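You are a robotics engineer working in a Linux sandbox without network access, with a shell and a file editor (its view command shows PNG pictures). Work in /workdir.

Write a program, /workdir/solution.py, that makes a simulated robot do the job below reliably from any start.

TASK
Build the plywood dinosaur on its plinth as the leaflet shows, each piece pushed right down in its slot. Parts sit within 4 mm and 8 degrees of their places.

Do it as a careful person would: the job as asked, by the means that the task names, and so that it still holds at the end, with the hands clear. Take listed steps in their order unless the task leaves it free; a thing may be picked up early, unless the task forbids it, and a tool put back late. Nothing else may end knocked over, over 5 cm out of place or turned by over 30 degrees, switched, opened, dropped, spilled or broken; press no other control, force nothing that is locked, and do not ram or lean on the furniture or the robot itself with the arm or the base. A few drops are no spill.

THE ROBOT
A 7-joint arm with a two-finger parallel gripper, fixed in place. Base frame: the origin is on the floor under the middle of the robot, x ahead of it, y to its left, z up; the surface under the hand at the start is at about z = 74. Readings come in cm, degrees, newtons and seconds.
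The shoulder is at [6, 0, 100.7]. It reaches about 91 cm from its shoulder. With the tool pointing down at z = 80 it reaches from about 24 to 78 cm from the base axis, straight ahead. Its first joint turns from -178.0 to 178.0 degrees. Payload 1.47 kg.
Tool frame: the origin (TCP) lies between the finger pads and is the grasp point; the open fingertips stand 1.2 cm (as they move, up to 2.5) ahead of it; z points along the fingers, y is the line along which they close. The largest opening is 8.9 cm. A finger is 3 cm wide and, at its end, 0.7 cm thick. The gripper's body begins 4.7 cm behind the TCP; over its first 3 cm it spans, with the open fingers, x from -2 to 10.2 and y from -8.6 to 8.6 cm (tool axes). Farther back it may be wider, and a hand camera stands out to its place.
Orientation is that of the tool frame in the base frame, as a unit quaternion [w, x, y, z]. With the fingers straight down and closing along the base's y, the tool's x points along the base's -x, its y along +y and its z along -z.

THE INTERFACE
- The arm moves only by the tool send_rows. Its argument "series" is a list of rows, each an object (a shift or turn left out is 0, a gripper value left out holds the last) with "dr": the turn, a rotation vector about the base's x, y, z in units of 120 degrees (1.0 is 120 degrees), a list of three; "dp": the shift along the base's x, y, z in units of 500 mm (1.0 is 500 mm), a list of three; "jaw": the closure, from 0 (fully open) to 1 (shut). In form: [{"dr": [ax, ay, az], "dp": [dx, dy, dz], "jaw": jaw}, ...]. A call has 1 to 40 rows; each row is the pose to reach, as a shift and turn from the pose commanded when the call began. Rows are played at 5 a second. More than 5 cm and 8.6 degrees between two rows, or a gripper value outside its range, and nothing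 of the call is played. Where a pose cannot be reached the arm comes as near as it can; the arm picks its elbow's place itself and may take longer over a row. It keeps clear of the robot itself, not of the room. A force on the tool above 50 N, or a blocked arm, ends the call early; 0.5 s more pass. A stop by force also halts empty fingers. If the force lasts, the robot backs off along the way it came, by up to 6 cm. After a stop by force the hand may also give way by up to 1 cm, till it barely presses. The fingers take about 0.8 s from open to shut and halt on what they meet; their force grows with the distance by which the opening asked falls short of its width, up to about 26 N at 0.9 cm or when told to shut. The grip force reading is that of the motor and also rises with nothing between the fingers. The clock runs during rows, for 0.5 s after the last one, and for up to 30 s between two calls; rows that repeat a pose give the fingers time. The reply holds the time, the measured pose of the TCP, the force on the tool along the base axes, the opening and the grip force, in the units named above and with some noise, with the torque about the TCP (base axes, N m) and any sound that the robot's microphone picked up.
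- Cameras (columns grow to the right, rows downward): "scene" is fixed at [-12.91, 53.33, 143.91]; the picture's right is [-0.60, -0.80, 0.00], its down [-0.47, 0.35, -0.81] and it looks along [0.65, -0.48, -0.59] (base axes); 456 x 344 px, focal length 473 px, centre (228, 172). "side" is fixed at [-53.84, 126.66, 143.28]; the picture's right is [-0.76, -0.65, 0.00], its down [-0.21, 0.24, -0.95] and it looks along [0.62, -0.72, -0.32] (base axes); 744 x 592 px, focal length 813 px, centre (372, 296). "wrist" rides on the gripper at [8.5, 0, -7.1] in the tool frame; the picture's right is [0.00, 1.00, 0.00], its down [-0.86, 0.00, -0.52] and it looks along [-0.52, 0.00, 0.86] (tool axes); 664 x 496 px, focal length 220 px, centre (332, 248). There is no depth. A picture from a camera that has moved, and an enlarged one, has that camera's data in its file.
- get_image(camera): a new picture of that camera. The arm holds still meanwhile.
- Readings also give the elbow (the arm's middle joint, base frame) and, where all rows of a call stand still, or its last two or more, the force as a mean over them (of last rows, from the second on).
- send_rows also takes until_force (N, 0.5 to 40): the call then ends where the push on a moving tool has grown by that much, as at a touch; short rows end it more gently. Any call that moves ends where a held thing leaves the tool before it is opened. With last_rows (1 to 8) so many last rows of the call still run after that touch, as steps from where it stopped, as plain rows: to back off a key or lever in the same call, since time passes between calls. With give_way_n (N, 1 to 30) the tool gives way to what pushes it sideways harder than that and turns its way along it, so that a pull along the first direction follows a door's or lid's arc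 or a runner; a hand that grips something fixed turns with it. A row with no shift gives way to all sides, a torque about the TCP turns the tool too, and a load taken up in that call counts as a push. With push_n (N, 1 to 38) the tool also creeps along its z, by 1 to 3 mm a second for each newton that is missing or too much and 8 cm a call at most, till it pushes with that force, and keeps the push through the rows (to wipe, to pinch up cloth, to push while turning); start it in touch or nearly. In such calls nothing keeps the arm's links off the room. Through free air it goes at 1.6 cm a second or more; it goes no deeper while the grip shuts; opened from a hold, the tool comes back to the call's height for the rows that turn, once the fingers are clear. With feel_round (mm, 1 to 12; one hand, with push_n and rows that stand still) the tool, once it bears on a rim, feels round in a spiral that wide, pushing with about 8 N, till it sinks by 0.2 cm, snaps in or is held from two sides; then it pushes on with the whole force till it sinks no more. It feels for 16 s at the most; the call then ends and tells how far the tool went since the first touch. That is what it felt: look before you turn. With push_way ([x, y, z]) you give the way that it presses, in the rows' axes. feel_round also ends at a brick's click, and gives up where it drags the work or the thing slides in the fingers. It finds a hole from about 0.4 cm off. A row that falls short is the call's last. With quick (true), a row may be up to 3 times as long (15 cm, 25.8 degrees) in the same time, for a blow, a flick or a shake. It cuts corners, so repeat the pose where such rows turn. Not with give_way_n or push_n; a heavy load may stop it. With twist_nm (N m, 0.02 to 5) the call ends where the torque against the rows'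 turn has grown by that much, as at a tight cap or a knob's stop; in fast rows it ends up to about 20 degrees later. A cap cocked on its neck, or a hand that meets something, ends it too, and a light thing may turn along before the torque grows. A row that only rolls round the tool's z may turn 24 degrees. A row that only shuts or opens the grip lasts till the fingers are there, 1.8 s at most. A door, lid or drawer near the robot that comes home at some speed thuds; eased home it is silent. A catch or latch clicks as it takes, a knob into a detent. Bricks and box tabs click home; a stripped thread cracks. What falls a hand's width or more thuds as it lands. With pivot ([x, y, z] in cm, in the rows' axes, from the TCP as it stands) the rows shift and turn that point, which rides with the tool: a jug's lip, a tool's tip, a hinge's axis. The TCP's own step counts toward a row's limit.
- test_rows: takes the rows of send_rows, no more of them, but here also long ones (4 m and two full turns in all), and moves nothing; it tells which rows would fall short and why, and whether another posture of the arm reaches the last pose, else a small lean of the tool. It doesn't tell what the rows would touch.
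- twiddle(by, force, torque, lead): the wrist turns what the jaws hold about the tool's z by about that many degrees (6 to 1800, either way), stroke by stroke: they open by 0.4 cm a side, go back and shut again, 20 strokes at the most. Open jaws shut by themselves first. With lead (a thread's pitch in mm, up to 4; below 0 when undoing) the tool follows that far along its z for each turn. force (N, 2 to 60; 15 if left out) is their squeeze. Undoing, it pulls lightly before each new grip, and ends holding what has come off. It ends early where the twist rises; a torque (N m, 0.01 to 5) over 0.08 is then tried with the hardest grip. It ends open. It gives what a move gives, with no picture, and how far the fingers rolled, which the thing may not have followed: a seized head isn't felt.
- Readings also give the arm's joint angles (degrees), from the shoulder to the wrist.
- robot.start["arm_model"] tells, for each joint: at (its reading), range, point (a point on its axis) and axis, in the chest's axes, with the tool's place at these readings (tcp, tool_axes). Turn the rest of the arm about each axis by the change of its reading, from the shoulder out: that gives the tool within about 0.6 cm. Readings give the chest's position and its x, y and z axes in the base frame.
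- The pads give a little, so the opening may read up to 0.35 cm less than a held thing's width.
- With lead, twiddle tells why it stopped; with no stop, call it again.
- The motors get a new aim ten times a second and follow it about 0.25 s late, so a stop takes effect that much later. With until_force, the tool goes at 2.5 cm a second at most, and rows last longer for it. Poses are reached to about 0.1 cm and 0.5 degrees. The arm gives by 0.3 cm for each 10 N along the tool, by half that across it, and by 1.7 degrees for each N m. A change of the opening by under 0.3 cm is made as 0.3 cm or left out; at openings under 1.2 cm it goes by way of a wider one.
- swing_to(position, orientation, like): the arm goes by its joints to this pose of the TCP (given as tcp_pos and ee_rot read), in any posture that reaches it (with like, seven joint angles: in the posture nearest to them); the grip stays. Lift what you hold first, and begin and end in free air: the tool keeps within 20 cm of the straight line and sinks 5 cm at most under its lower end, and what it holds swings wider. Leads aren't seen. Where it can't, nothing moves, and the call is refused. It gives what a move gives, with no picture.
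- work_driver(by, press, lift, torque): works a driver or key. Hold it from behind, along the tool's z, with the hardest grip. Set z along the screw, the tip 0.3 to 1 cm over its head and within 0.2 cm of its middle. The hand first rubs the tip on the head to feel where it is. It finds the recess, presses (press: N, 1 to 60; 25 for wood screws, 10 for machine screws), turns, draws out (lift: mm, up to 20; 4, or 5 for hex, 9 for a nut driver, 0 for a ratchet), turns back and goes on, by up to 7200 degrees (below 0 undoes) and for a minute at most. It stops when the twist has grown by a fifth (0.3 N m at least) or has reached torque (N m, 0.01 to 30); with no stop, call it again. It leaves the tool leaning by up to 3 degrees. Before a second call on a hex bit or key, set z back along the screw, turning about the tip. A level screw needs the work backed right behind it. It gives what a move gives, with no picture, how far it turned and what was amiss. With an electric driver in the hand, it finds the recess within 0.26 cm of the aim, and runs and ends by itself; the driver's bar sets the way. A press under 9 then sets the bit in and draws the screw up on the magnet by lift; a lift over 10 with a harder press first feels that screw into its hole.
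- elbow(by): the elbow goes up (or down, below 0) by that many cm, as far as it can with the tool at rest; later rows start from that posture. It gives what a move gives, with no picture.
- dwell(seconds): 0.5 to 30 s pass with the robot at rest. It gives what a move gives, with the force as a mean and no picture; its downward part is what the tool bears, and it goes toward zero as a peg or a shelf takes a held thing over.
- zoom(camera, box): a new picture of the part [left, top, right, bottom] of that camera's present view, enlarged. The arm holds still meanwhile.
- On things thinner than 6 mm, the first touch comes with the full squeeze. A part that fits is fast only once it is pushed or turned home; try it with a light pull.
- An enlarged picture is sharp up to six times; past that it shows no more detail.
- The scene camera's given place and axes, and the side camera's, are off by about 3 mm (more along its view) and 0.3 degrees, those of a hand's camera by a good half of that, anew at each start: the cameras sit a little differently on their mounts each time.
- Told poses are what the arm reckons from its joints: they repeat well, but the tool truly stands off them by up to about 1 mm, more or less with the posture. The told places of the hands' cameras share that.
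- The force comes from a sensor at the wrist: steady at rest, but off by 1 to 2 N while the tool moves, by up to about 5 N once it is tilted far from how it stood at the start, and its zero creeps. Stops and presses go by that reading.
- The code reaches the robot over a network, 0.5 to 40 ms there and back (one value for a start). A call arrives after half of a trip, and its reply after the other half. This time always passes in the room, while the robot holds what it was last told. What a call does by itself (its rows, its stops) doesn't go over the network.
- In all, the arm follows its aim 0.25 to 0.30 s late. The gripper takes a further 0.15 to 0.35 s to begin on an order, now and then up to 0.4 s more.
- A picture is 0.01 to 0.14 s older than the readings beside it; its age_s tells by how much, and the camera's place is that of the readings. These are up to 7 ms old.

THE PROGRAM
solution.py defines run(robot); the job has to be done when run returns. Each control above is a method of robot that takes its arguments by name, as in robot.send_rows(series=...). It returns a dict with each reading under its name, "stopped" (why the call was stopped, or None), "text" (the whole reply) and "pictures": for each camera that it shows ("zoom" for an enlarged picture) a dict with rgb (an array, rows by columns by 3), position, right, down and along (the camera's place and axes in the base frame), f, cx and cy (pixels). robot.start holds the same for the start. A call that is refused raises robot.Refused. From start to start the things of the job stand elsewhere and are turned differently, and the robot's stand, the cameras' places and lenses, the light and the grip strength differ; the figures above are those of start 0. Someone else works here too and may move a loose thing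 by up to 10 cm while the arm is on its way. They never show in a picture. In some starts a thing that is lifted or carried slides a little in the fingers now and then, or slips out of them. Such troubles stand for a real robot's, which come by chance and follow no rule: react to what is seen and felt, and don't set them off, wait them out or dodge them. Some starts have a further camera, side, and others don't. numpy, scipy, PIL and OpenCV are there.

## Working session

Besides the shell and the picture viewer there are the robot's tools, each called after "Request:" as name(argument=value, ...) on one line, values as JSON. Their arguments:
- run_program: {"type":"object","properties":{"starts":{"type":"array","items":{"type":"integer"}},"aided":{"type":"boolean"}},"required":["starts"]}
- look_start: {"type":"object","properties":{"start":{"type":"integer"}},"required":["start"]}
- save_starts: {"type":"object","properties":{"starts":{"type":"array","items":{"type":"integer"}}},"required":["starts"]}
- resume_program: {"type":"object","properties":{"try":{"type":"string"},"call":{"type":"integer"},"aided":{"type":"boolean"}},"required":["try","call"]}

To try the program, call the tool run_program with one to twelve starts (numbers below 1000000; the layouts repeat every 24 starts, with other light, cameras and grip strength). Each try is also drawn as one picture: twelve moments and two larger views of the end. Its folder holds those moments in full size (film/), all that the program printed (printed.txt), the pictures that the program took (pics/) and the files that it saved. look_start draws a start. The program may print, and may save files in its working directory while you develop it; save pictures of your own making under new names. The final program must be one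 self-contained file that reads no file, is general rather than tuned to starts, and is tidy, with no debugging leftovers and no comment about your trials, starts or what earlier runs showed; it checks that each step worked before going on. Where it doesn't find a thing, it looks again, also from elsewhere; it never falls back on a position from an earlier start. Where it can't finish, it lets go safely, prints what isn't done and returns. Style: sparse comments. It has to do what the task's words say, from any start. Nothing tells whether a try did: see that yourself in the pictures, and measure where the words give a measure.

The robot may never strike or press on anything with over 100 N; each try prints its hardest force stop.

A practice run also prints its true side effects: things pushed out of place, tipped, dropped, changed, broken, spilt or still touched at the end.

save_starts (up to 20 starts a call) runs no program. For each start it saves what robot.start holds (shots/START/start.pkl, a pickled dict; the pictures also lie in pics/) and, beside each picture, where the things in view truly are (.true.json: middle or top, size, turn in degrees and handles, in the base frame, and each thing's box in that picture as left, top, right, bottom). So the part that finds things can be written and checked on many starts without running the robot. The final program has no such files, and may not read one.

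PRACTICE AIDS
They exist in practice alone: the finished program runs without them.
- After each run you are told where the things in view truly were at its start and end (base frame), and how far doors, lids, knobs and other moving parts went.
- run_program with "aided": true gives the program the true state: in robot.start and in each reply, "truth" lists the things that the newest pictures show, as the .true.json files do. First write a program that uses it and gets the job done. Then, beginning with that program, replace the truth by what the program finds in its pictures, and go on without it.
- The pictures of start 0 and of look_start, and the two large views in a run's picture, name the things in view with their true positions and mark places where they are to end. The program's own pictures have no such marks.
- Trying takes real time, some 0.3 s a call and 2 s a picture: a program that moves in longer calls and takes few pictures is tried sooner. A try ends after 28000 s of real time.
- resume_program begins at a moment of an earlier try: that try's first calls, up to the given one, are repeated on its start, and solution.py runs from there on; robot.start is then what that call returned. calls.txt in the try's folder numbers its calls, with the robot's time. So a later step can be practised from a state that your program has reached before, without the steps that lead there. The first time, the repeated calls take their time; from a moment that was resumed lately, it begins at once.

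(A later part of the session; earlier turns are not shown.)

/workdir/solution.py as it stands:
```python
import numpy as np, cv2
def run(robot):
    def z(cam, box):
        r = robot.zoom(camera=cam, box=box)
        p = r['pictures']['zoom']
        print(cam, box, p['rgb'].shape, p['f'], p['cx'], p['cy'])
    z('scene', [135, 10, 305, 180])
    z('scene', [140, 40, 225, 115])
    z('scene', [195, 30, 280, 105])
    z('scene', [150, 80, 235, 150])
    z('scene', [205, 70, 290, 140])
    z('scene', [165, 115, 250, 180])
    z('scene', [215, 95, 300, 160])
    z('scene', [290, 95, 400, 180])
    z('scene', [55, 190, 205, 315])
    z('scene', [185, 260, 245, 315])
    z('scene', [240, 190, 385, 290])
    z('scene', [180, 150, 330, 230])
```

View /workdir/v/a.png

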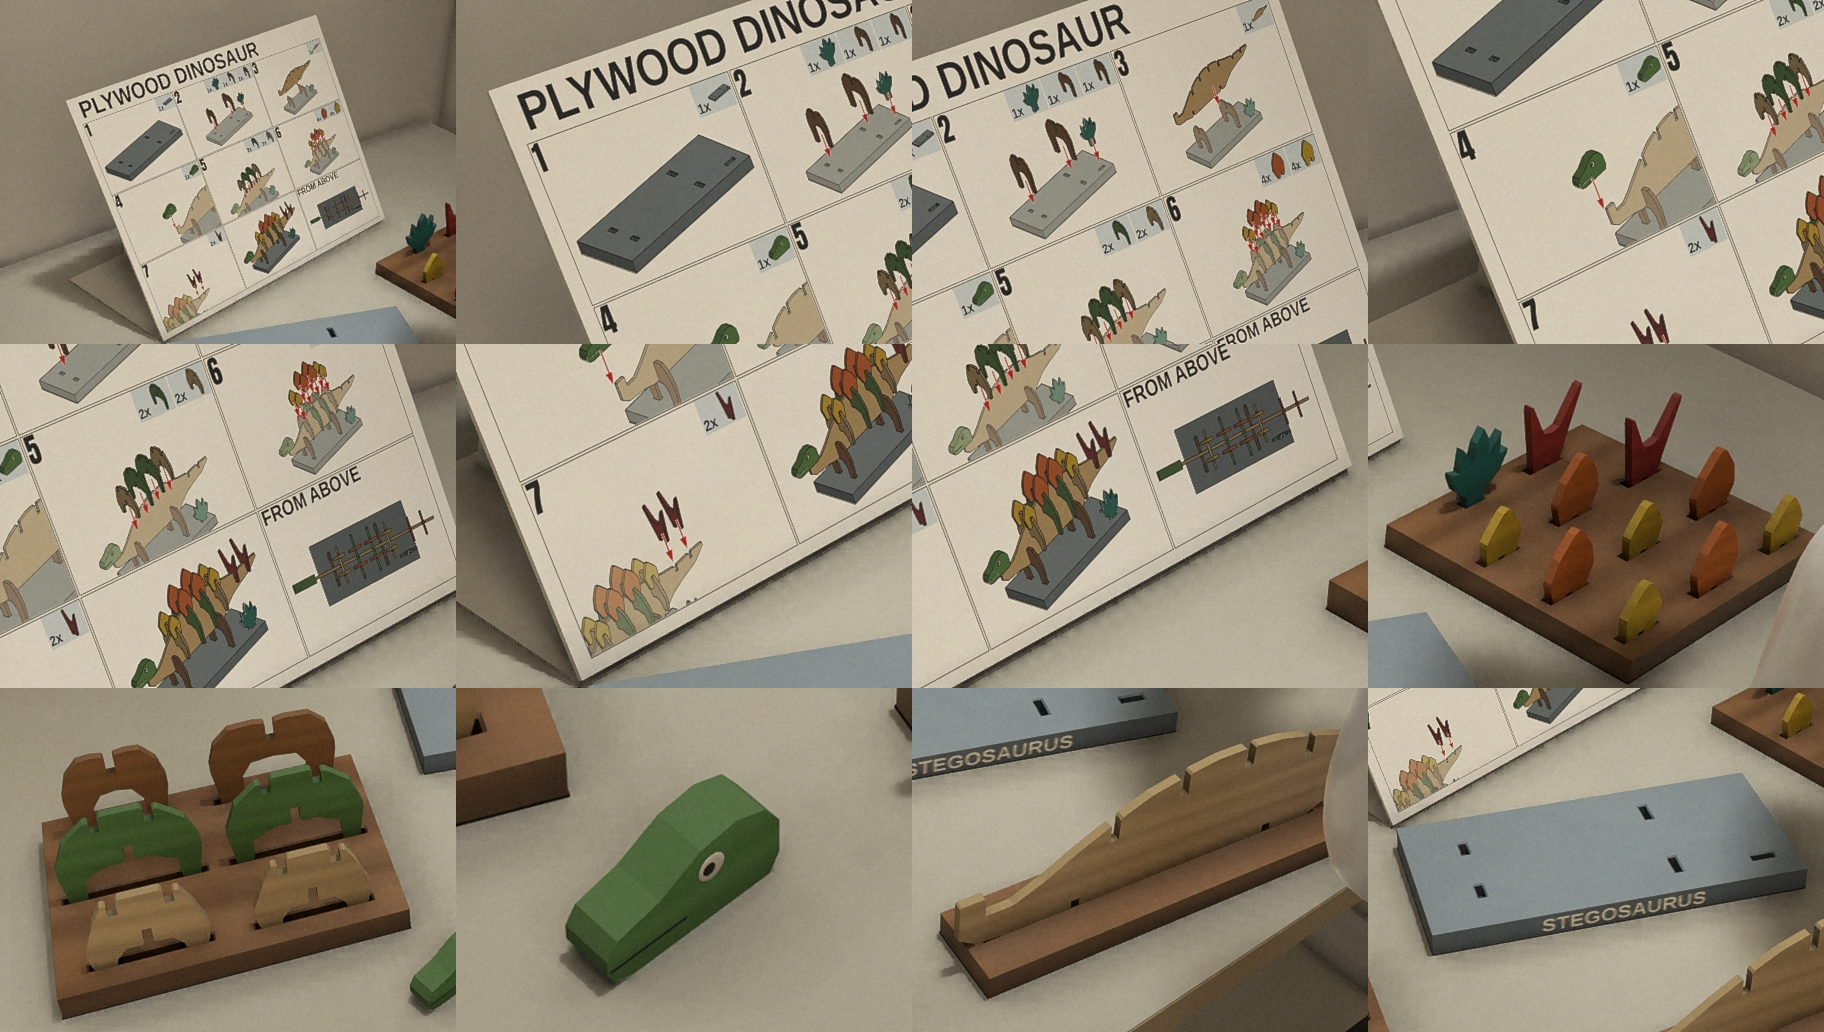

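```bash
cd /workdir; cat > tr.py <<'EOF'
import json,glob,sys,numpy as np
def truth(i):
    T=[]
    for f in glob.glob(f'/workdir/shots/{i}/pics/*.true.json'):
        for t in json.load(open(f))['things']:
            if not any(t['name']==u['name'] and t['centre']==u['centre'] for u in T): T.append(t)
    return T
if __name__=='__main__':
  for i in range(12):
    T=truth(i)
    print('--',i,len(T))
    seen=set()
    for t in T:
        if t['name'] in seen: continue
        seen.add(t['name'])
        c=t['centre']
        print('  ',t['name'][:14],c,t['size'] if i==0 or 'plate' not in t['name'] and 'rib' not in t['name'] and 'leg' not in t['name'] and 'bone' not in t['name'] and 'head' not in t['name'] and 'plinth' not in t['name'] else '',t['yaw'],'r=%.0f az=%.0f'%(np.hypot(c[0]-6,c[1]),np.degrees(np.arctan2(c[1],c[0]-6))), end=';')
    print()
EOF
python3 tr.py
```

```text
-- 0 16
   dinosaur plint [53.1, -3.6, 75.0] [29.0, 13.0, 2.0] -111.0 r=47 az=-4;   narrow leg pie [59.4, 34.3, 78.8] [7.4, 0.6, 8.1] -108.0 r=63 az=33;   wide leg piece [55.9, 23.3, 78.8] [9.4, 0.6, 8.1] -108.0 r=55 az=25;   backbone piece [30.5, -7.4, 79.4] [40.6, 0.6, 9.0] -99.0 r=26 az=-17;   head piece [34.3, 21.7, 75.7] [6.7, 1.9, 3.4] -84.0 r=36 az=37;   small rib piec [46.8, 37.7, 78.3] [8.0, 0.6, 7.0] -108.0 r=56 az=43;   yellow back pl [44.9, -28.6, 77.1] [3.4, 0.6, 4.5] -86.0 r=48 az=-36;   large rib piec [53.1, 36.0, 79.0] [9.8, 0.6, 8.4] -108.0 r=59 az=37;   orange back pl [45.4, -36.1, 77.7] [4.2, 0.6, 5.6] -86.0 r=53 az=-42;
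-- 1 16
   dinosaur plint [40.7, 45.9, 75.0]  -62.0 r=58 az=53;   narrow leg pie [20.8, 81.6, 78.8]  -46.0 r=83 az=80;   wide leg piece [28.8, 73.4, 78.8]  -46.0 r=77 az=73;   backbone piece [30.9, 29.9, 79.4]  -47.0 r=39 az=50;   head piece [18.5, 54.9, 75.7]  -125.0 r=56 az=77;   small rib piec [11.8, 72.3, 78.3]  -46.0 r=73 az=85;   yellow back pl [53.4, 24.6, 77.1]  -61.0 r=53 az=27;   large rib piec [16.2, 77.0, 79.0]  -46.0 r=78 az=82;   orange back pl [57.0, 18.1, 77.7]  -61.0 r=54 az=20;
-- 2 16
   dinosaur plint [46.2, 35.3, 75.0]  -48.0 r=53 az=41;   narrow leg pie [23.1, 64.7, 78.8]  -38.0 r=67 az=75;   wide leg piece [32.1, 57.6, 78.8]  -38.0 r=63 az=66;   backbone piece [30.5, 19.4, 79.4]  -42.0 r=31 az=38;   head piece [11.3, 47.3, 75.7]  76.0 r=48 az=84;   small rib piec [15.4, 54.2, 78.3]  -38.0 r=55 az=80;   yellow back pl [59.5, 14.1, 77.1]  -50.0 r=55 az=15;   large rib piec [19.2, 59.5, 79.0]  -38.0 r=61 az=77;   orange back pl [64.3, 8.3, 77.7]  -50.0 r=59 az=8;
-- 3 16
   dinosaur plint [50.6, 37.2, 75.0]  143.0 r=58 az=40;   narrow leg pie [29.8, 71.0, 78.8]  -43.0 r=75 az=71;   wide leg piece [38.3, 63.2, 78.8]  -43.0 r=71 az=63;   backbone piece [36.8, 30.1, 79.4]  -46.0 r=43 az=44;   head piece [18.7, 36.1, 75.7]  -73.0 r=38 az=71;   small rib piec [21.4, 61.1, 78.3]  -43.0 r=63 az=76;   yellow back pl [58.8, 16.2, 77.1]  -53.0 r=55 az=17;   large rib piec [25.6, 66.0, 79.0]  -43.0 r=69 az=73;   orange back pl [63.4, 10.2, 77.7]  -53.0 r=58 az=10;
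-- 4 16
   dinosaur plint [34.1, 50.2, 75.0]  114.0 r=58 az=61;   narrow leg pie [12.2, 79.0, 78.8]  -43.0 r=79 az=86;   wide leg piece [20.6, 71.1, 78.8]  -43.0 r=73 az=78;   backbone piece [22.5, 28.9, 79.4]  -39.0 r=33 az=60;   head piece [4.5, 49.4, 75.7]  -51.0 r=49 az=92;   small rib piec [3.6, 69.2, 78.3]  -43.0 r=69 az=92;   yellow back pl [45.8, 26.8, 77.1]  -51.0 r=48 az=34;   large rib piec [7.9, 74.1, 79.0]  -43.0 r=74 az=89;   orange back pl [50.5, 21.0, 77.7]  -51.0 r=49 az=25;
-- 5 16
   dinosaur plint [46.8, 42.5, 75.0]  148.0 r=59 az=46;   narrow leg pie [17.2, 76.4, 78.8]  -49.0 r=77 az=82;   wide leg piece [24.7, 67.7, 78.8]  -49.0 r=70 az=75;   backbone piece [31.6, 28.3, 79.4]  -61.0 r=38 az=48;   head piece [9.7, 53.1, 75.7]  -96.0 r=53 az=86;   small rib piec [7.7, 67.6, 78.3]  -49.0 r=68 az=89;   yellow back pl [60.0, 11.5, 77.1]  -19.0 r=55 az=12;   large rib piec [12.4, 72.0, 79.0]  -49.0 r=72 az=85;   orange back pl [67.1, 9.1, 77.7]  -19.0 r=62 az=8;
-- 6 16
   dinosaur plint [54.3, -0.2, 75.0]  -97.0 r=48 az=-0;   narrow leg pie [63.0, 35.4, 78.8]  -87.0 r=67 az=32;   wide leg piece [63.6, 23.9, 78.8]  -87.0 r=62 az=23;   backbone piece [35.9, -12.6, 79.4]  -104.0 r=32 az=-23;   head piece [38.8, 19.1, 75.7]  130.0 r=38 az=30;   small rib piec [50.0, 34.1, 78.3]  -87.0 r=56 az=38;   yellow back pl [49.9, -28.6, 77.1]  -104.0 r=52 az=-33;   large rib piec [56.5, 34.8, 79.0]  -87.0 r=61 az=35;   orange back pl [48.1, -35.9, 77.7]  -104.0 r=55 az=-40;
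-- 7 16
   dinosaur plint [42.4, 38.9, 75.0]  -45.0 r=53 az=47;   narrow leg pie [23.9, 72.4, 78.8]  -55.0 r=75 az=76;   wide leg piece [30.6, 63.0, 78.8]  -55.0 r=68 az=69;   backbone piece [26.8, 30.2, 79.4]  -35.0 r=37 az=55;   head piece [4.8, 45.5, 75.7]  110.0 r=46 az=92;   small rib piec [13.6, 64.5, 78.3]  -55.0 r=65 az=83;   yellow back pl [53.0, 17.7, 77.1]  -57.0 r=50 az=21;   large rib piec [18.7, 68.5, 79.0]  -55.0 r=70 az=79;   orange back pl [57.1, 11.4, 77.7]  -57.0 r=52 az=13;
-- 8 16
   dinosaur plint [35.5, 43.5, 75.0]  -48.0 r=53 az=56;   narrow leg pie [12.9, 79.0, 78.8]  -39.0 r=79 az=85;   wide leg piece [21.9, 71.8, 78.8]  -39.0 r=74 az=78;   backbone piece [26.0, 27.9, 79.4]  -40.0 r=34 az=54;   head piece [6.7, 49.8, 75.7]  -153.0 r=50 az=89;   small rib piec [5.2, 68.5, 78.3]  -39.0 r=69 az=91;   yellow back pl [48.0, 15.6, 77.1]  -24.0 r=45 az=20;   large rib piec [9.0, 73.8, 79.0]  -39.0 r=74 az=88;   orange back pl [54.8, 12.5, 77.7]  -24.0 r=50 az=14;
-- 9 16
   dinosaur plint [53.8, 1.9, 75.0]  -92.0 r=48 az=2;   narrow leg pie [57.2, 38.0, 78.8]  -83.0 r=64 az=37;   wide leg piece [58.5, 26.5, 78.8]  -83.0 r=59 az=27;   backbone piece [34.3, 3.9, 79.4]  -82.0 r=29 az=8;   head piece [31.0, 29.6, 75.7]  -153.0 r=39 az=50;   small rib piec [44.4, 36.0, 78.3]  -83.0 r=53 az=43;   yellow back pl [41.7, -23.7, 77.1]  -88.0 r=43 az=-34;   large rib piec [50.8, 37.0, 79.0]  -83.0 r=58 az=40;   orange back pl [42.0, -31.2, 77.7]  -88.0 r=48 az=-41;
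-- 10 16
   dinosaur plint [48.5, 27.2, 75.0]  129.0 r=50 az=33;   narrow leg pie [30.9, 65.7, 78.8]  -45.0 r=70 az=69;   wide leg piece [38.9, 57.5, 78.8]  -45.0 r=66 az=60;   backbone piece [42.1, 12.4, 79.4]  -46.0 r=38 az=19;   head piece [25.1, 36.6, 75.7]  82.0 r=41 az=62;   small rib piec [22.0, 56.2, 78.3]  -45.0 r=58 az=74;   yellow back pl [60.6, 8.0, 77.1]  -58.0 r=55 az=8;   large rib piec [26.4, 61.0, 79.0]  -45.0 r=64 az=72;   orange back pl [64.7, 1.7, 77.7]  -58.0 r=59 az=2;
-- 11 16
   dinosaur plint [46.1, 42.3, 75.0]  -19.0 r=58 az=47;   narrow leg pie [23.1, 74.5, 78.8]  -37.0 r=76 az=77;   wide leg piece [32.3, 67.6, 78.8]  -37.0 r=73 az=69;   backbone piece [32.3, 27.8, 79.4]  -37.0 r=38 az=47;   head piece [12.8, 46.5, 75.7]  174.0 r=47 az=82;   small rib piec [15.7, 63.8, 78.3]  -37.0 r=65 az=81;   yellow back pl [54.5, 12.9, 77.1]  -49.0 r=50 az=15;   large rib piec [19.3, 69.2, 79.0]  -37.0 r=70 az=79;   orange back pl [59.4, 7.3, 77.7]  -49.0 r=54 az=8;
```

```bash
cd /workdir
cat > devlib.py <<'EOF'
import numpy as np, cv2, pickle, time
from scipy.spatial.transform import Rotation as Rot
Z=np.array([0,0,1.])
def unit(v):
    v=np.asarray(v,float); return v/np.linalg.norm(v)
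def rz(d): return Rot.from_euler('z',d,degrees=True).as_matrix()
def rot(axis,d): return Rot.from_rotvec(unit(axis)*np.radians(d)).as_matrix()
def down(yaw):
    # tool x along yaw
    return rz(yaw)@np.diag([1.,-1,-1])
CAM_P=np.array([8.45,0,-7.1]); CAM_R=np.array([[0,1,0],[-0.8558,0,-0.5173],[-0.5173,0,0.8558]]).T
class Arm:
    def __init__(s,robot):
        s.robot=robot; s.take(robot.start); s.pics=[]
    def take(s,r):
        s.r=r; s.p=np.array(r['tcp_pos']); q=r['ee_rot']; s.R=Rot.from_quat([q[1],q[2],q[3],q[0]]).as_matrix(); return r
    def rows(s,p,R,step=4.5,turn=8.,via=None):
        rv=Rot.from_matrix(R@s.R.T).as_rotvec(degrees=True); d=np.asarray(p)-s.p
        n=int(max(1,np.ceil(np.linalg.norm(d)/step),np.ceil(np.linalg.norm(rv)/turn)))
        return [{'dp':list(d*k/n/50),'dr':list(rv*k/n/120)} for k in range(1,n+1)]
    def go(s,p,R=None,jaw=None,step=4.5,hold=0,**kw):
        R=s.R if R is None else R
        rows=s.rows(p,R,step)
        rows+= [dict(rows[-1]) for _ in range(hold)]
        if jaw is not None:
            for r in rows: r['jaw']=jaw
        r=s.take(s.robot.send_rows(series=rows[:40],**kw))
        e=Rot.from_matrix(s.R@R.T).as_rotvec(degrees=True)
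        print('go',np.round(p,2),'err',np.round(s.p-p,2),np.round(e,2),'F',r['wrist_force'],'M',r['moment'],'w',r['gripper_width'],r['finger_force'],'q',r['joint angles'],r['stopped'],'t',r['clock'])
        return r
    def jaw(s,j,n=1):
        r=s.take(s.robot.send_rows(series=[{'jaw':j}]*n))
        print('jaw',j,r['gripper_width'],r['finger_force'],r['wrist_force'],r['tcp_pos']); return r
    def pic(s,cam='wrist',box=None,tag=''):
        r=s.robot.get_image(camera=cam) if box is None else s.robot.zoom(camera=cam,box=[float(b) for b in box])
        p=dict(r['pictures'][cam if box is None else 'zoom']); p['tcp']=s.p.copy(); p['R']=s.R.copy(); p['cam']=cam; p['tag']=tag; p['w']=s.r['gripper_width']
        p['truth']=r.get('truth')
        s.pics.append(p); return p
    def zoom_at(s,cam,X,k,tag=''):
        c=s.robot.start['pictures'][cam]
        if cam=='wrist':
            Rc=s.R@CAM_R; pc=s.p+s.R@CAM_P
        else:
            Rc=np.array([c['right'],c['down'],c['along']]).T; pc=c['position']
        v=Rc.T@(np.asarray(X)-pc); u=c['f']*v[:2]/v[2]+[c['cx'],c['cy']]
        h,w=c['rgb'].shape[:2]
        u=np.clip(u,[w/2/k,h/2/k],[w-w/2/k,h-h/2/k])
        return s.pic(cam,[u[0]-w/2/k,u[1]-h/2/k,u[0]+w/2/k,u[1]+h/2/k],tag)
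    def look(s,target,dist,yaw,elev):
        # camera at heading yaw from the target, elev above the horizontal
        d=-np.array([np.cos(np.radians(yaw))*np.cos(np.radians(elev)),np.sin(np.radians(yaw))*np.cos(np.radians(elev)),np.sin(np.radians(elev))])
        R=down(yaw)@rot([0,1,0],-(90-elev-31.15))
        s.go(np.asarray(target)-d*dist-R@CAM_P,R)
    def save(s,name='pics.pkl'):
        pickle.dump(s.pics,open(name,'wb'))
EOF
cat > main.py <<'EOF'
def run(robot):
    import os
    print(os.getcwd(), os.listdir('.'), os.path.exists('/workdir/devlib.py'))
    print([k for k in robot.start]); print(robot.start['truth'][:2], len(robot.start['truth']))
    a=Arm(robot)
    a.go([45,-10,105],down(-110))
    a.go([50,-3,103],down(-20))
    print(a.r['text'])
    P=np.array([53.1,-3.6,76])
    a.look(P,28,-21,88)
    a.pic(); a.zoom_at('wrist',P,2.5)
    print([t['name'] for t in a.pics[-1]['truth']])
    # leaflet
    a.go([45,-3,103],down(-110))
    a.go([52,-3,103],down(-110)@rot([1,0,0],0))
    a.pic()
    a.go([50,-3,100],down(-160))
    a.pic()
    a.go([55,-3,96],down(-160)@rot([0,1,0],-20))
    a.pic()
    a.save()
EOF
cat devlib.py main.py > solution.py
```

```text
(no output)
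```

Request:
run_program(starts=[0], aided=true)

```text
start 0: the program ran to its end; ended at 14 s after 12 calls; force stops 0; side effects: none; picture: runs/004_start0/film.png
truly, at the start (base frame, cm): dinosaur plinth middle [53.1, -3.6, 75.0], turned -111.0 degrees; narrow leg piece middle [59.4, 34.3, 78.8], turned -108.0 degrees; wide leg piece middle [55.9, 23.3, 78.8], turned -108.0 degrees; backbone piece middle [30.5, -7.4, 79.4], turned -99.0 degrees; head piece middle [34.3, 21.7, 75.7], turned -84.0 degrees; small rib piece middle [46.8, 37.7, 78.3], turned -108.0 degrees; yellow back plate middle [44.9, -28.6, 77.1], turned -86.0 degrees; yellow back plate middle [50.9, -35.7, 77.1], turned -86.0 degrees; large rib piece middle [53.1, 36.0, 79.0], turned -108.0 degrees; orange back plate middle [45.4, -36.1, 77.7], turned -86.0 degrees; orange back plate middle [50.4, -28.2, 77.7], turned -86.0 degrees; large rib piece middle [49.6, 25.0, 79.0], turned -108.0 degrees; orange back plate middle [51.4, -43.2, 77.7], turned -86.0 degrees; orange back plate middle [56.4, -35.3, 77.7], turned -86.0 degrees; small rib piece middle [43.5, 27.2, 78.3], turned -108.0 degrees; yellow back plate middle [46.0, -43.6, 77.1], turned -86.0 degrees
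truly, at the end (base frame, cm): dinosaur plinth middle [53.1, -3.6, 75.0], turned -111.0 degrees; narrow leg piece middle [59.4, 34.3, 78.8], turned -108.0 degrees; wide leg piece middle [55.9, 23.3, 78.8], turned -108.0 degrees; backbone piece middle [30.5, -7.4, 79.4], turned -99.0 degrees; head piece middle [34.3, 21.7, 75.7], turned -84.0 degrees; small rib piece middle [46.8, 37.7, 78.3], turned -108.0 degrees; yellow back plate middle [44.9, -28.6, 77.1], turned -86.0 degrees; yellow back plate middle [50.9, -35.7, 77.1], turned -86.0 degrees; large rib piece middle [53.1, 36.0, 79.0], turned -108.0 degrees; orange back plate middle [45.4, -36.1, 77.7], turned -86.0 degrees; orange back plate middle [50.4, -28.2, 77.7], turned -86.0 degrees; large rib piece middle [49.6, 25.0, 79.0], turned -108.0 degrees; orange back plate middle [51.4, -43.2, 77.7], turned -86.0 degrees; orange back plate middle [56.4, -35.3, 77.7], turned -86.0 degrees; small rib piece middle [43.5, 27.2, 78.3], turned -108.0 degrees; yellow back plate middle [46.0, -43.6, 77.1], turned -86.0 degrees
/workdir/runs/004_start0 ['.link', 'solution.py', 'printed.txt', 'pics'] True
['stopped', 'text', 'clock', 'tcp_pos', 'ee_rot', 'wrist_force', 'moment', 'gripper_width', 'finger_force', 'joint angles', 'elbow', 'chest position', 'chest axes', 'truth', 'pictures', 'arm_model']
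[{'name': 'dinosaur plinth', 'centre': [53.1, -3.6, 75.0], 'size': [29.0, 13.0, 2.0], 'yaw': -111.0, 'tilt': 0, 'foot_top_z': [74.0, 76.0]}, {'name': 'narrow leg piece', 'centre': [59.4, 34.3, 78.8], 'size': [7.4, 0.6, 8.1], 'yaw': -108.0, 'tilt': 0, 'foot_top_z': [74.8, 82.9]}] 16
go [ 45 -10 105] err [-0.05  0.01 -0.01] [-0.09 -0.07  0.21] F [0.0, -0.2, 0.1] M [0.03, 0.0, 0.0] w 8.89 0.1 q [-26.5, -15.3, 10.6, 118.9, 2.9, 76.1, 92.8] None t 2.5
go [ 50  -3 103] err [ 0.05  0.   -0.02] [-0.07  0.25 -0.15] F [-0.1, 0.2, 0.1] M [-0.03, -0.02, -0.01] w 8.89 0.0 q [-13.9, -7.1, 9.5, 114.2, 1.1, 73.0, 15.2] None t 5.5
clock: 5.5
tcp_pos: [50.05, -3.0, 102.98]
ee_rot: [0.001, 0.985, -0.175, -0.002]
wrist_force: [-0.1, 0.2, 0.1]
moment: [-0.03, -0.02, -0.01]
gripper_width: 8.89
finger_force: 0.0
joint angles: [-13.9, -7.1, 9.5, 114.2, 1.1, 73.0, 15.2]
elbow: [7.69, 0.52, 130.4]
joints allow a turn about the tool's z of: [160.0, -190.0]
chest position: [-0.0, -0.0, 100.7]
chest axes: [[1.0, 0.0, 0.0], [0.0, 1.0, 0.0], [0.0, 0.0, 1.0]]
go [50.35 -2.54 93.67] err [ 0.01 -0.02  0.02] [ 0.16 -0.22  0.09] F [0.2, -0.1, 0.0] M [0.02, 0.04, 0.02] w 8.89 0.1 q [-18.1, -18.1, 16.6, 151.3, -13.3, 18.8, 31.4] None t 6.8
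['dinosaur plinth', 'narrow leg piece', 'wide leg piece', 'backbone piece', 'head piece', 'small rib piece', 'yellow back plate', 'yellow back plate', 'large rib piece', 'orange back plate', 'orange back plate', 'large rib piece', 'orange back plate', 'orange back plate', 'small rib piece', 'yellow back plate']
go [ 45  -3 103] err [-0.05  0.04  0.01] [ 0.13 -0.19  0.05] F [0.0, -0.1, -0.1] M [0.01, 0.0, 0.0] w 8.89 0.1 q [-32.7, -19.0, 24.5, 123.9, 8.3, 73.5, 98.3] None t 9.9
go [ 52  -3 103] err [ 0.06 -0.01  0.04] [0.02 0.57 0.05] F [0.4, 0.6, -0.1] M [-0.08, 0.05, -0.01] w 8.89 0.0 q [-32.8, -3.2, 28.3, 109.6, 1.6, 73.9, 104.9] None t 10.8
go [ 50  -3 100] err [ 0.01 -0.05 -0.04] [-0.25  0.07 -0.19] F [0.3, 0.2, -0.1] M [-0.03, 0.05, 0.0] w 8.89 0.2 q [-34.2, -7.4, 28.9, 118.6, 3.5, 68.1, 153.4] None t 12.8
go [55 -3 96] err [-0.06 -0.05  0.03] [ 0.2   0.15 -0.08] F [0.0, -0.3, -0.2] M [0.03, 0.01, 0.02] w 8.89 0.1 q [-32.3, -7.4, 25.5, 131.3, 19.4, 38.9, 140.2] None t 14.0
```

```bash
cd /workdir; cat > mont.py <<'EOF'
import sys,cv2,glob,numpy as np
def mont(ims,out,cols=3,size=None):
    size=size or (ims[0].shape[1],ims[0].shape[0])
    ims=[cv2.resize(i,size,interpolation=cv2.INTER_AREA) if (i.shape[1],i.shape[0])!=size else i for i in ims]
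    while len(ims)%cols: ims.append(ims[0]*0)
    cv2.imwrite(out,np.vstack([np.hstack(ims[i:i+cols]) for i in range(0,len(ims),cols)]))
if __name__=='__main__':
    d=sys.argv[1]; cols=int(sys.argv[2]); 
    fs=[f for f in sorted(glob.glob(f'runs/{d}*/pics/*.png')) if '/000_' not in f]
    if len(sys.argv)>3: fs=eval('fs[%s]'%sys.argv[3]) if ':' in sys.argv[3] else [fs[int(i)] for i in sys.argv[3].split(',')]
    print(len(fs))
    mont([cv2.imread(f) for f in fs],'v/a.png',cols,tuple(map(int,sys.argv[4].split('x'))) if len(sys.argv)>4 else None)
EOF
python3 mont.py 004 3
```

```text
5
```

View /workdir/v/a.png

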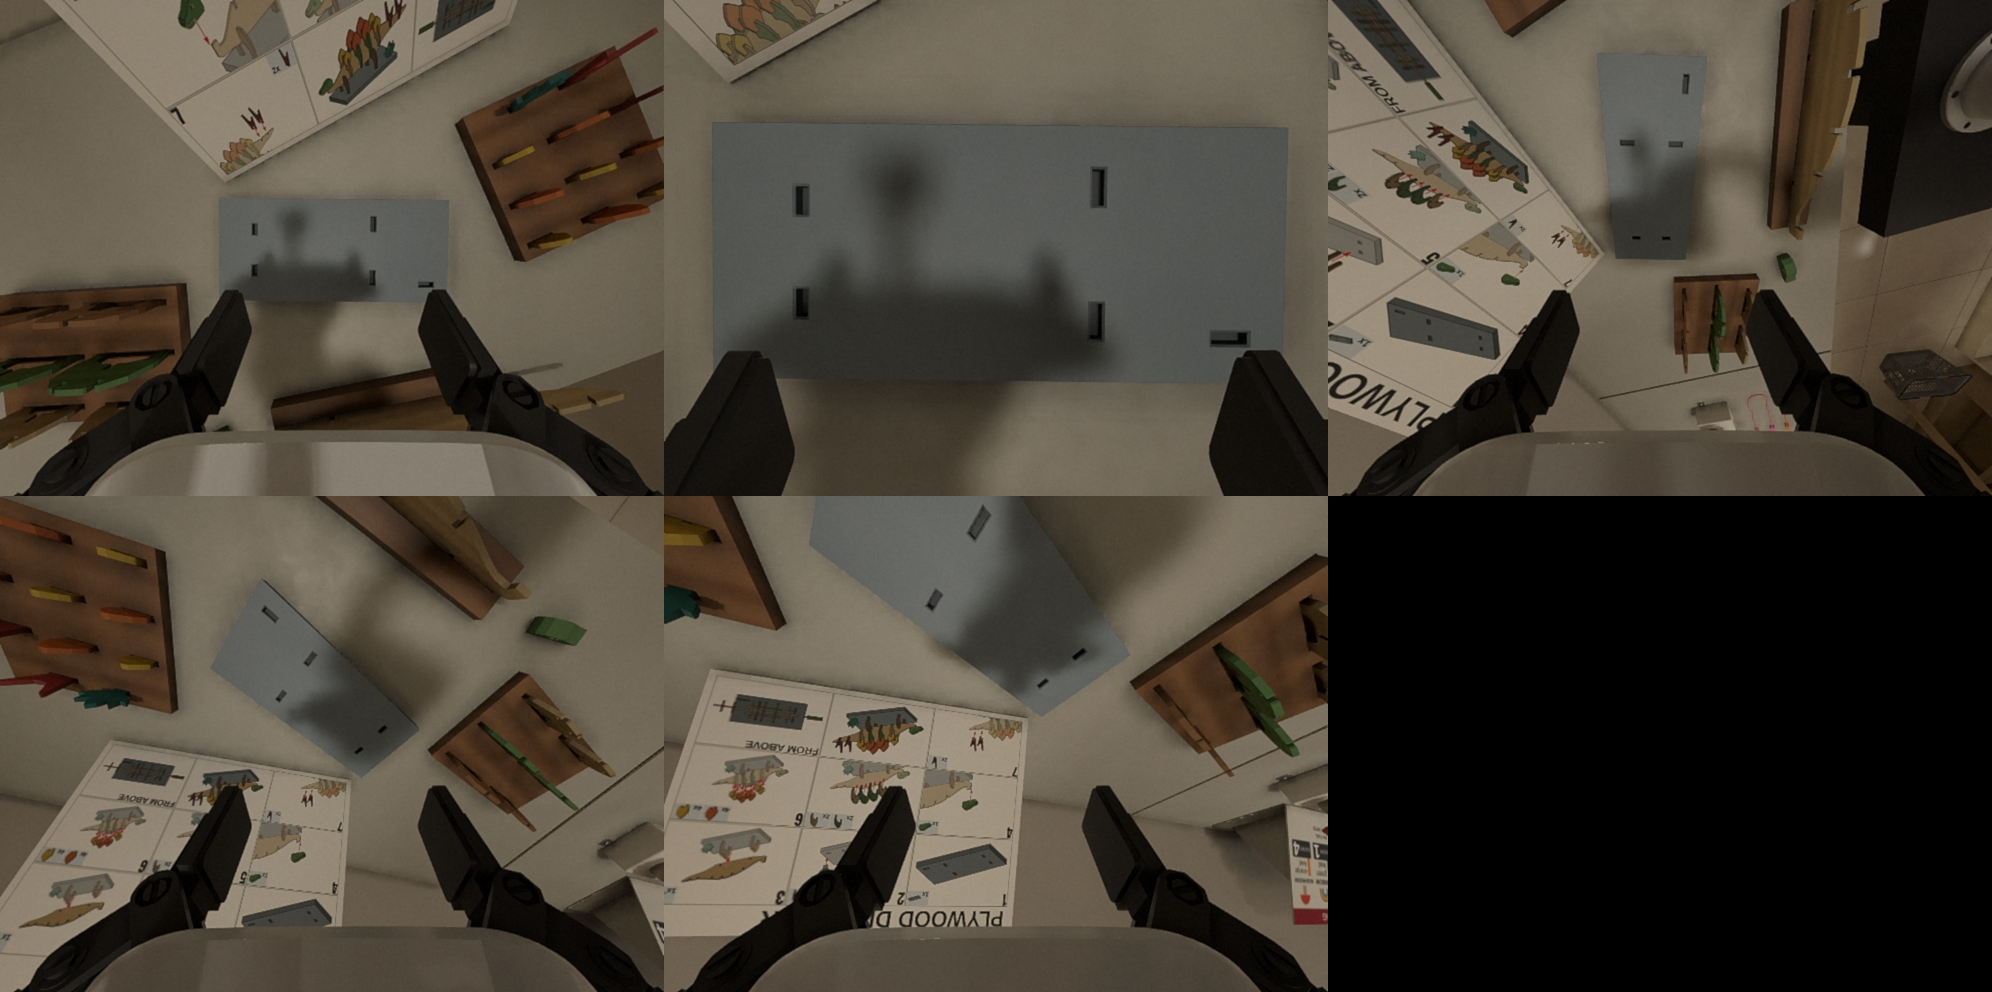

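```bash
cd /workdir; cat > main.py <<'EOF'
def run(robot):
    a=Arm(robot)
    a.go([40,-22,107],down(-100))
    # plate rack
    C=np.array([53.6,-35.5,77])
    a.go([45,-30,100],down(-86))
    for yaw,el in ((-86,80),(-40,62),(-130,55),(-150,42)):
        a.look(C,26,yaw,el); a.zoom_at('wrist',C,2.2,'prack')
    a.go([42,-15,105],down(-110))
    C=np.array([31,-7.4,78])
    a.look(C,30,-9,45); a.zoom_at('wrist',C,1.7,'bone')
    a.look(C,30,-9,85); a.zoom_at('wrist',C,1.7,'bone')
    C=np.array([34.3,21.7,75.7])
    a.go([35,10,103],down(0))
    for yaw,el in ((6,40),(6,88),(80,50),(-70,50)):
        a.look(C,22,yaw,el); a.zoom_at('wrist',C,6,'head')
    C=np.array([51.5,30.5,78])
    a.go([45,25,103],down(0))
    for yaw,el in ((-18,85),(60,60),(120,55),(162,50)):
        a.look(C,28,yaw,el); a.zoom_at('wrist',C,2.2,'rrack')
    a.go([40,25,105],down(90))
    a.go([25,25,108],down(143.4))
    for j in (0,0.3,0.6,0.7,0.8,0.9,1):
        a.jaw(j,2)
        a.zoom_at('scene',a.p+[0,0,4],2.2,'grip')
        if j in(0,0.7,1): a.pic(tag='fing')
    a.jaw(0.7,2)
    a.go([25,25,108],down(53.4))
    a.zoom_at('scene',a.p+[0,0,4],1.8,'grip')
    a.save()
EOF
cat devlib.py main.py > solution.py
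```

```text
(no output)
```

Request:
run_program(starts=[0])

```text
start 0: the program ran to its end; ended at 63 s after 55 calls; force stops 0; side effects: none; picture: runs/005_start0/film.png
truly, at the start (base frame, cm): dinosaur plinth middle [53.1, -3.6, 75.0], turned -111.0 degrees; narrow leg piece middle [59.4, 34.3, 78.8], turned -108.0 degrees; wide leg piece middle [55.9, 23.3, 78.8], turned -108.0 degrees; backbone piece middle [30.5, -7.4, 79.4], turned -99.0 degrees; head piece middle [34.3, 21.7, 75.7], turned -84.0 degrees; small rib piece middle [46.8, 37.7, 78.3], turned -108.0 degrees; yellow back plate middle [44.9, -28.6, 77.1], turned -86.0 degrees; yellow back plate middle [50.9, -35.7, 77.1], turned -86.0 degrees; large rib piece middle [53.1, 36.0, 79.0], turned -108.0 degrees; orange back plate middle [45.4, -36.1, 77.7], turned -86.0 degrees; orange back plate middle [50.4, -28.2, 77.7], turned -86.0 degrees; large rib piece middle [49.6, 25.0, 79.0], turned -108.0 degrees; orange back plate middle [51.4, -43.2, 77.7], turned -86.0 degrees; orange back plate middle [56.4, -35.3, 77.7], turned -86.0 degrees; small rib piece middle [43.5, 27.2, 78.3], turned -108.0 degrees; yellow back plate middle [46.0, -43.6, 77.1], turned -86.0 degrees
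truly, at the end (base frame, cm): dinosaur plinth middle [53.1, -3.6, 75.0], turned -111.0 degrees; narrow leg piece middle [59.4, 34.3, 78.8], turned -108.0 degrees; wide leg piece middle [55.9, 23.3, 78.8], turned -108.0 degrees; backbone piece middle [30.5, -7.4, 79.4], turned -99.0 degrees; head piece middle [34.3, 21.7, 75.7], turned -84.0 degrees; small rib piece middle [46.8, 37.7, 78.3], turned -108.0 degrees; yellow back plate middle [44.9, -28.6, 77.1], turned -86.0 degrees; yellow back plate middle [50.9, -35.7, 77.1], turned -86.0 degrees; large rib piece middle [53.1, 36.0, 79.0], turned -108.0 degrees; orange back plate middle [45.4, -36.1, 77.7], turned -86.0 degrees; orange back plate middle [50.4, -28.2, 77.7], turned -86.0 degrees; large rib piece middle [49.6, 25.0, 79.0], turned -108.0 degrees; orange back plate middle [51.4, -43.2, 77.7], turned -86.0 degrees; orange back plate middle [56.4, -35.3, 77.7], turned -86.0 degrees; small rib piece middle [43.5, 27.2, 78.3], turned -108.0 degrees; yellow back plate middle [46.0, -43.6, 77.1], turned -86.0 degrees
 -0.06 -0.4 ] F [-0.5, 0.0, 0.1] M [0.02, -0.07, -0.01] w 8.89 0.1 q [-4.0, 12.9, 34.5, 121.1, 0.7, 65.4, 24.9] None t 23.3
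go [31.16 21.37 87.37] err [ 0.02 -0.03  0.04] [ 0.03 -0.2   0.28] F [0.2, -0.2, 0.0] M [0.0, 0.04, 0.03] w 8.89 0.1 q [13.3, -40.7, 46.9, 172.2, 18.8, 19.2, 34.3] None t 25.1
go [35.12 26.33 86.84] err [0.   0.02 0.04] [ 0.05 -0.13  0.  ] F [0.3, 0.0, -0.3] M [0.01, 0.04, -0.02] w 8.89 0.0 q [16.1, -1.6, 28.5, 134.7, -5.5, 53.9, -32.0] None t 27.9
go [35.91 17.28 86.84] err [-0.01 -0.    0.  ] [0.26 0.21 0.11] F [0.1, 0.0, 0.0] M [-0.01, 0.02, 0.0] w 8.89 0.1 q [-0.2, -17.4, 25.9, 150.8, 23.1, 46.6, 78.4] None t 32.3
go [ 45  25 103] err [ 0.05  0.04 -0.06] [ 0.23 -0.11 -0.23] F [0.3, 0.3, -0.1] M [-0.04, 0.03, -0.01] w 8.89 0.1 q [5.5, -3.4, 26.4, 110.0, 1.7, 72.8, 31.5] None t 34.6
go [49.58 31.12 95.8 ] err [-0.02 -0.13 -0.05] [-0.14  0.32  0.01] F [-0.2, -0.2, 0.2] M [0.03, -0.01, 0.02] w 8.89 0.1 q [11.3, 5.8, 32.6, 117.6, -34.7, 49.9, 82.3] None t 36.8
go [54.35 35.43 94.98] err [-0.02  0.03  0.01] [ 0.29 -0.27 -0.26] F [0.1, 0.0, -0.2] M [0.0, 0.02, -0.01] w 8.89 0.0 q [5.5, 30.3, 40.0, 86.4, -19.8, 69.2, -11.6] None t 40.3
go [47.92 36.69 94.42] err [0.05 0.01 0.04] [-0.14 -0.17  0.36] F [0.3, -0.1, -0.1] M [0.02, 0.04, -0.01] w 8.89 0.0 q [-0.4, 27.4, 52.8, 95.8, -27.1, 70.4, -60.9] None t 42.5
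go [43.36 33.14 93.73] err [-0.09  0.11 -0.03] [-0.13 -0.07  0.11] F [0.2, 0.2, -0.2] M [-0.03, 0.03, -0.02] w 8.89 0.1 q [-21.4, 12.5, 69.8, 117.1, -24.0, 57.2, -101.6] None t 44.3
go [ 40  25 105] err [ 0.1  -0.06  0.04] [ 0.4   0.24 -0.4 ] F [0.1, -0.1, -0.4] M [0.0, 0.02, -0.01] w 8.89 0.1 q [-30.5, -22.5, 55.9, 114.4, 19.3, 79.3, -70.0] None t 46.9
go [ 25  25 108] err [-0.15 -0.05 -0.02] [ 0.   -0.36 -0.02] F [0.1, -0.1, -0.2] M [0.01, 0.02, 0.0] w 8.89 0.1 q [-1.0, -43.7, 35.6, 126.6, 23.5, 90.8, -116.6] None t 48.8
jaw 0 8.89 0.1 [0.2, 0.1, -0.3] [24.89, 24.99, 107.99]
jaw 0.3 6.2 0.0 [0.3, 0.0, -0.4] [24.88, 24.99, 107.99]
jaw 0.6 3.61 0.1 [0.3, -0.1, -0.4] [24.88, 24.99, 107.99]
jaw 0.7 2.68 0.0 [0.2, 0.1, -0.4] [24.88, 24.99, 107.99]
jaw 0.8 1.8 0.2 [0.2, 0.0, -0.5] [24.88, 24.99, 107.99]
jaw 0.9 0.79 0.1 [0.2, 0.0, -0.4] [24.88, 24.99, 107.99]
jaw 1 0.0 21.1 [0.2, 0.1, -0.3] [24.88, 24.99, 107.99]
jaw 0.7 2.68 0.1 [0.1, 0.0, -0.4] [24.88, 24.99, 107.99]
go [ 25  25 108] err [ 0.05  0.01 -0.01] [ 0.26 -0.26 -0.17] F [-0.1, 0.0, -0.1] M [0.0, -0.01, 0.0] w 2.68 0.2 q [-0.9, -43.3, 35.4, 126.5, 23.5, 90.5, -26.3] None t 63.0
```

```bash
cd /workdir; python3 mont.py 005 4 0:14 498x372; cp v/a.png v/b.png; python3 mont.py 005 4 14: 456x344
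```

```text
14
11
```

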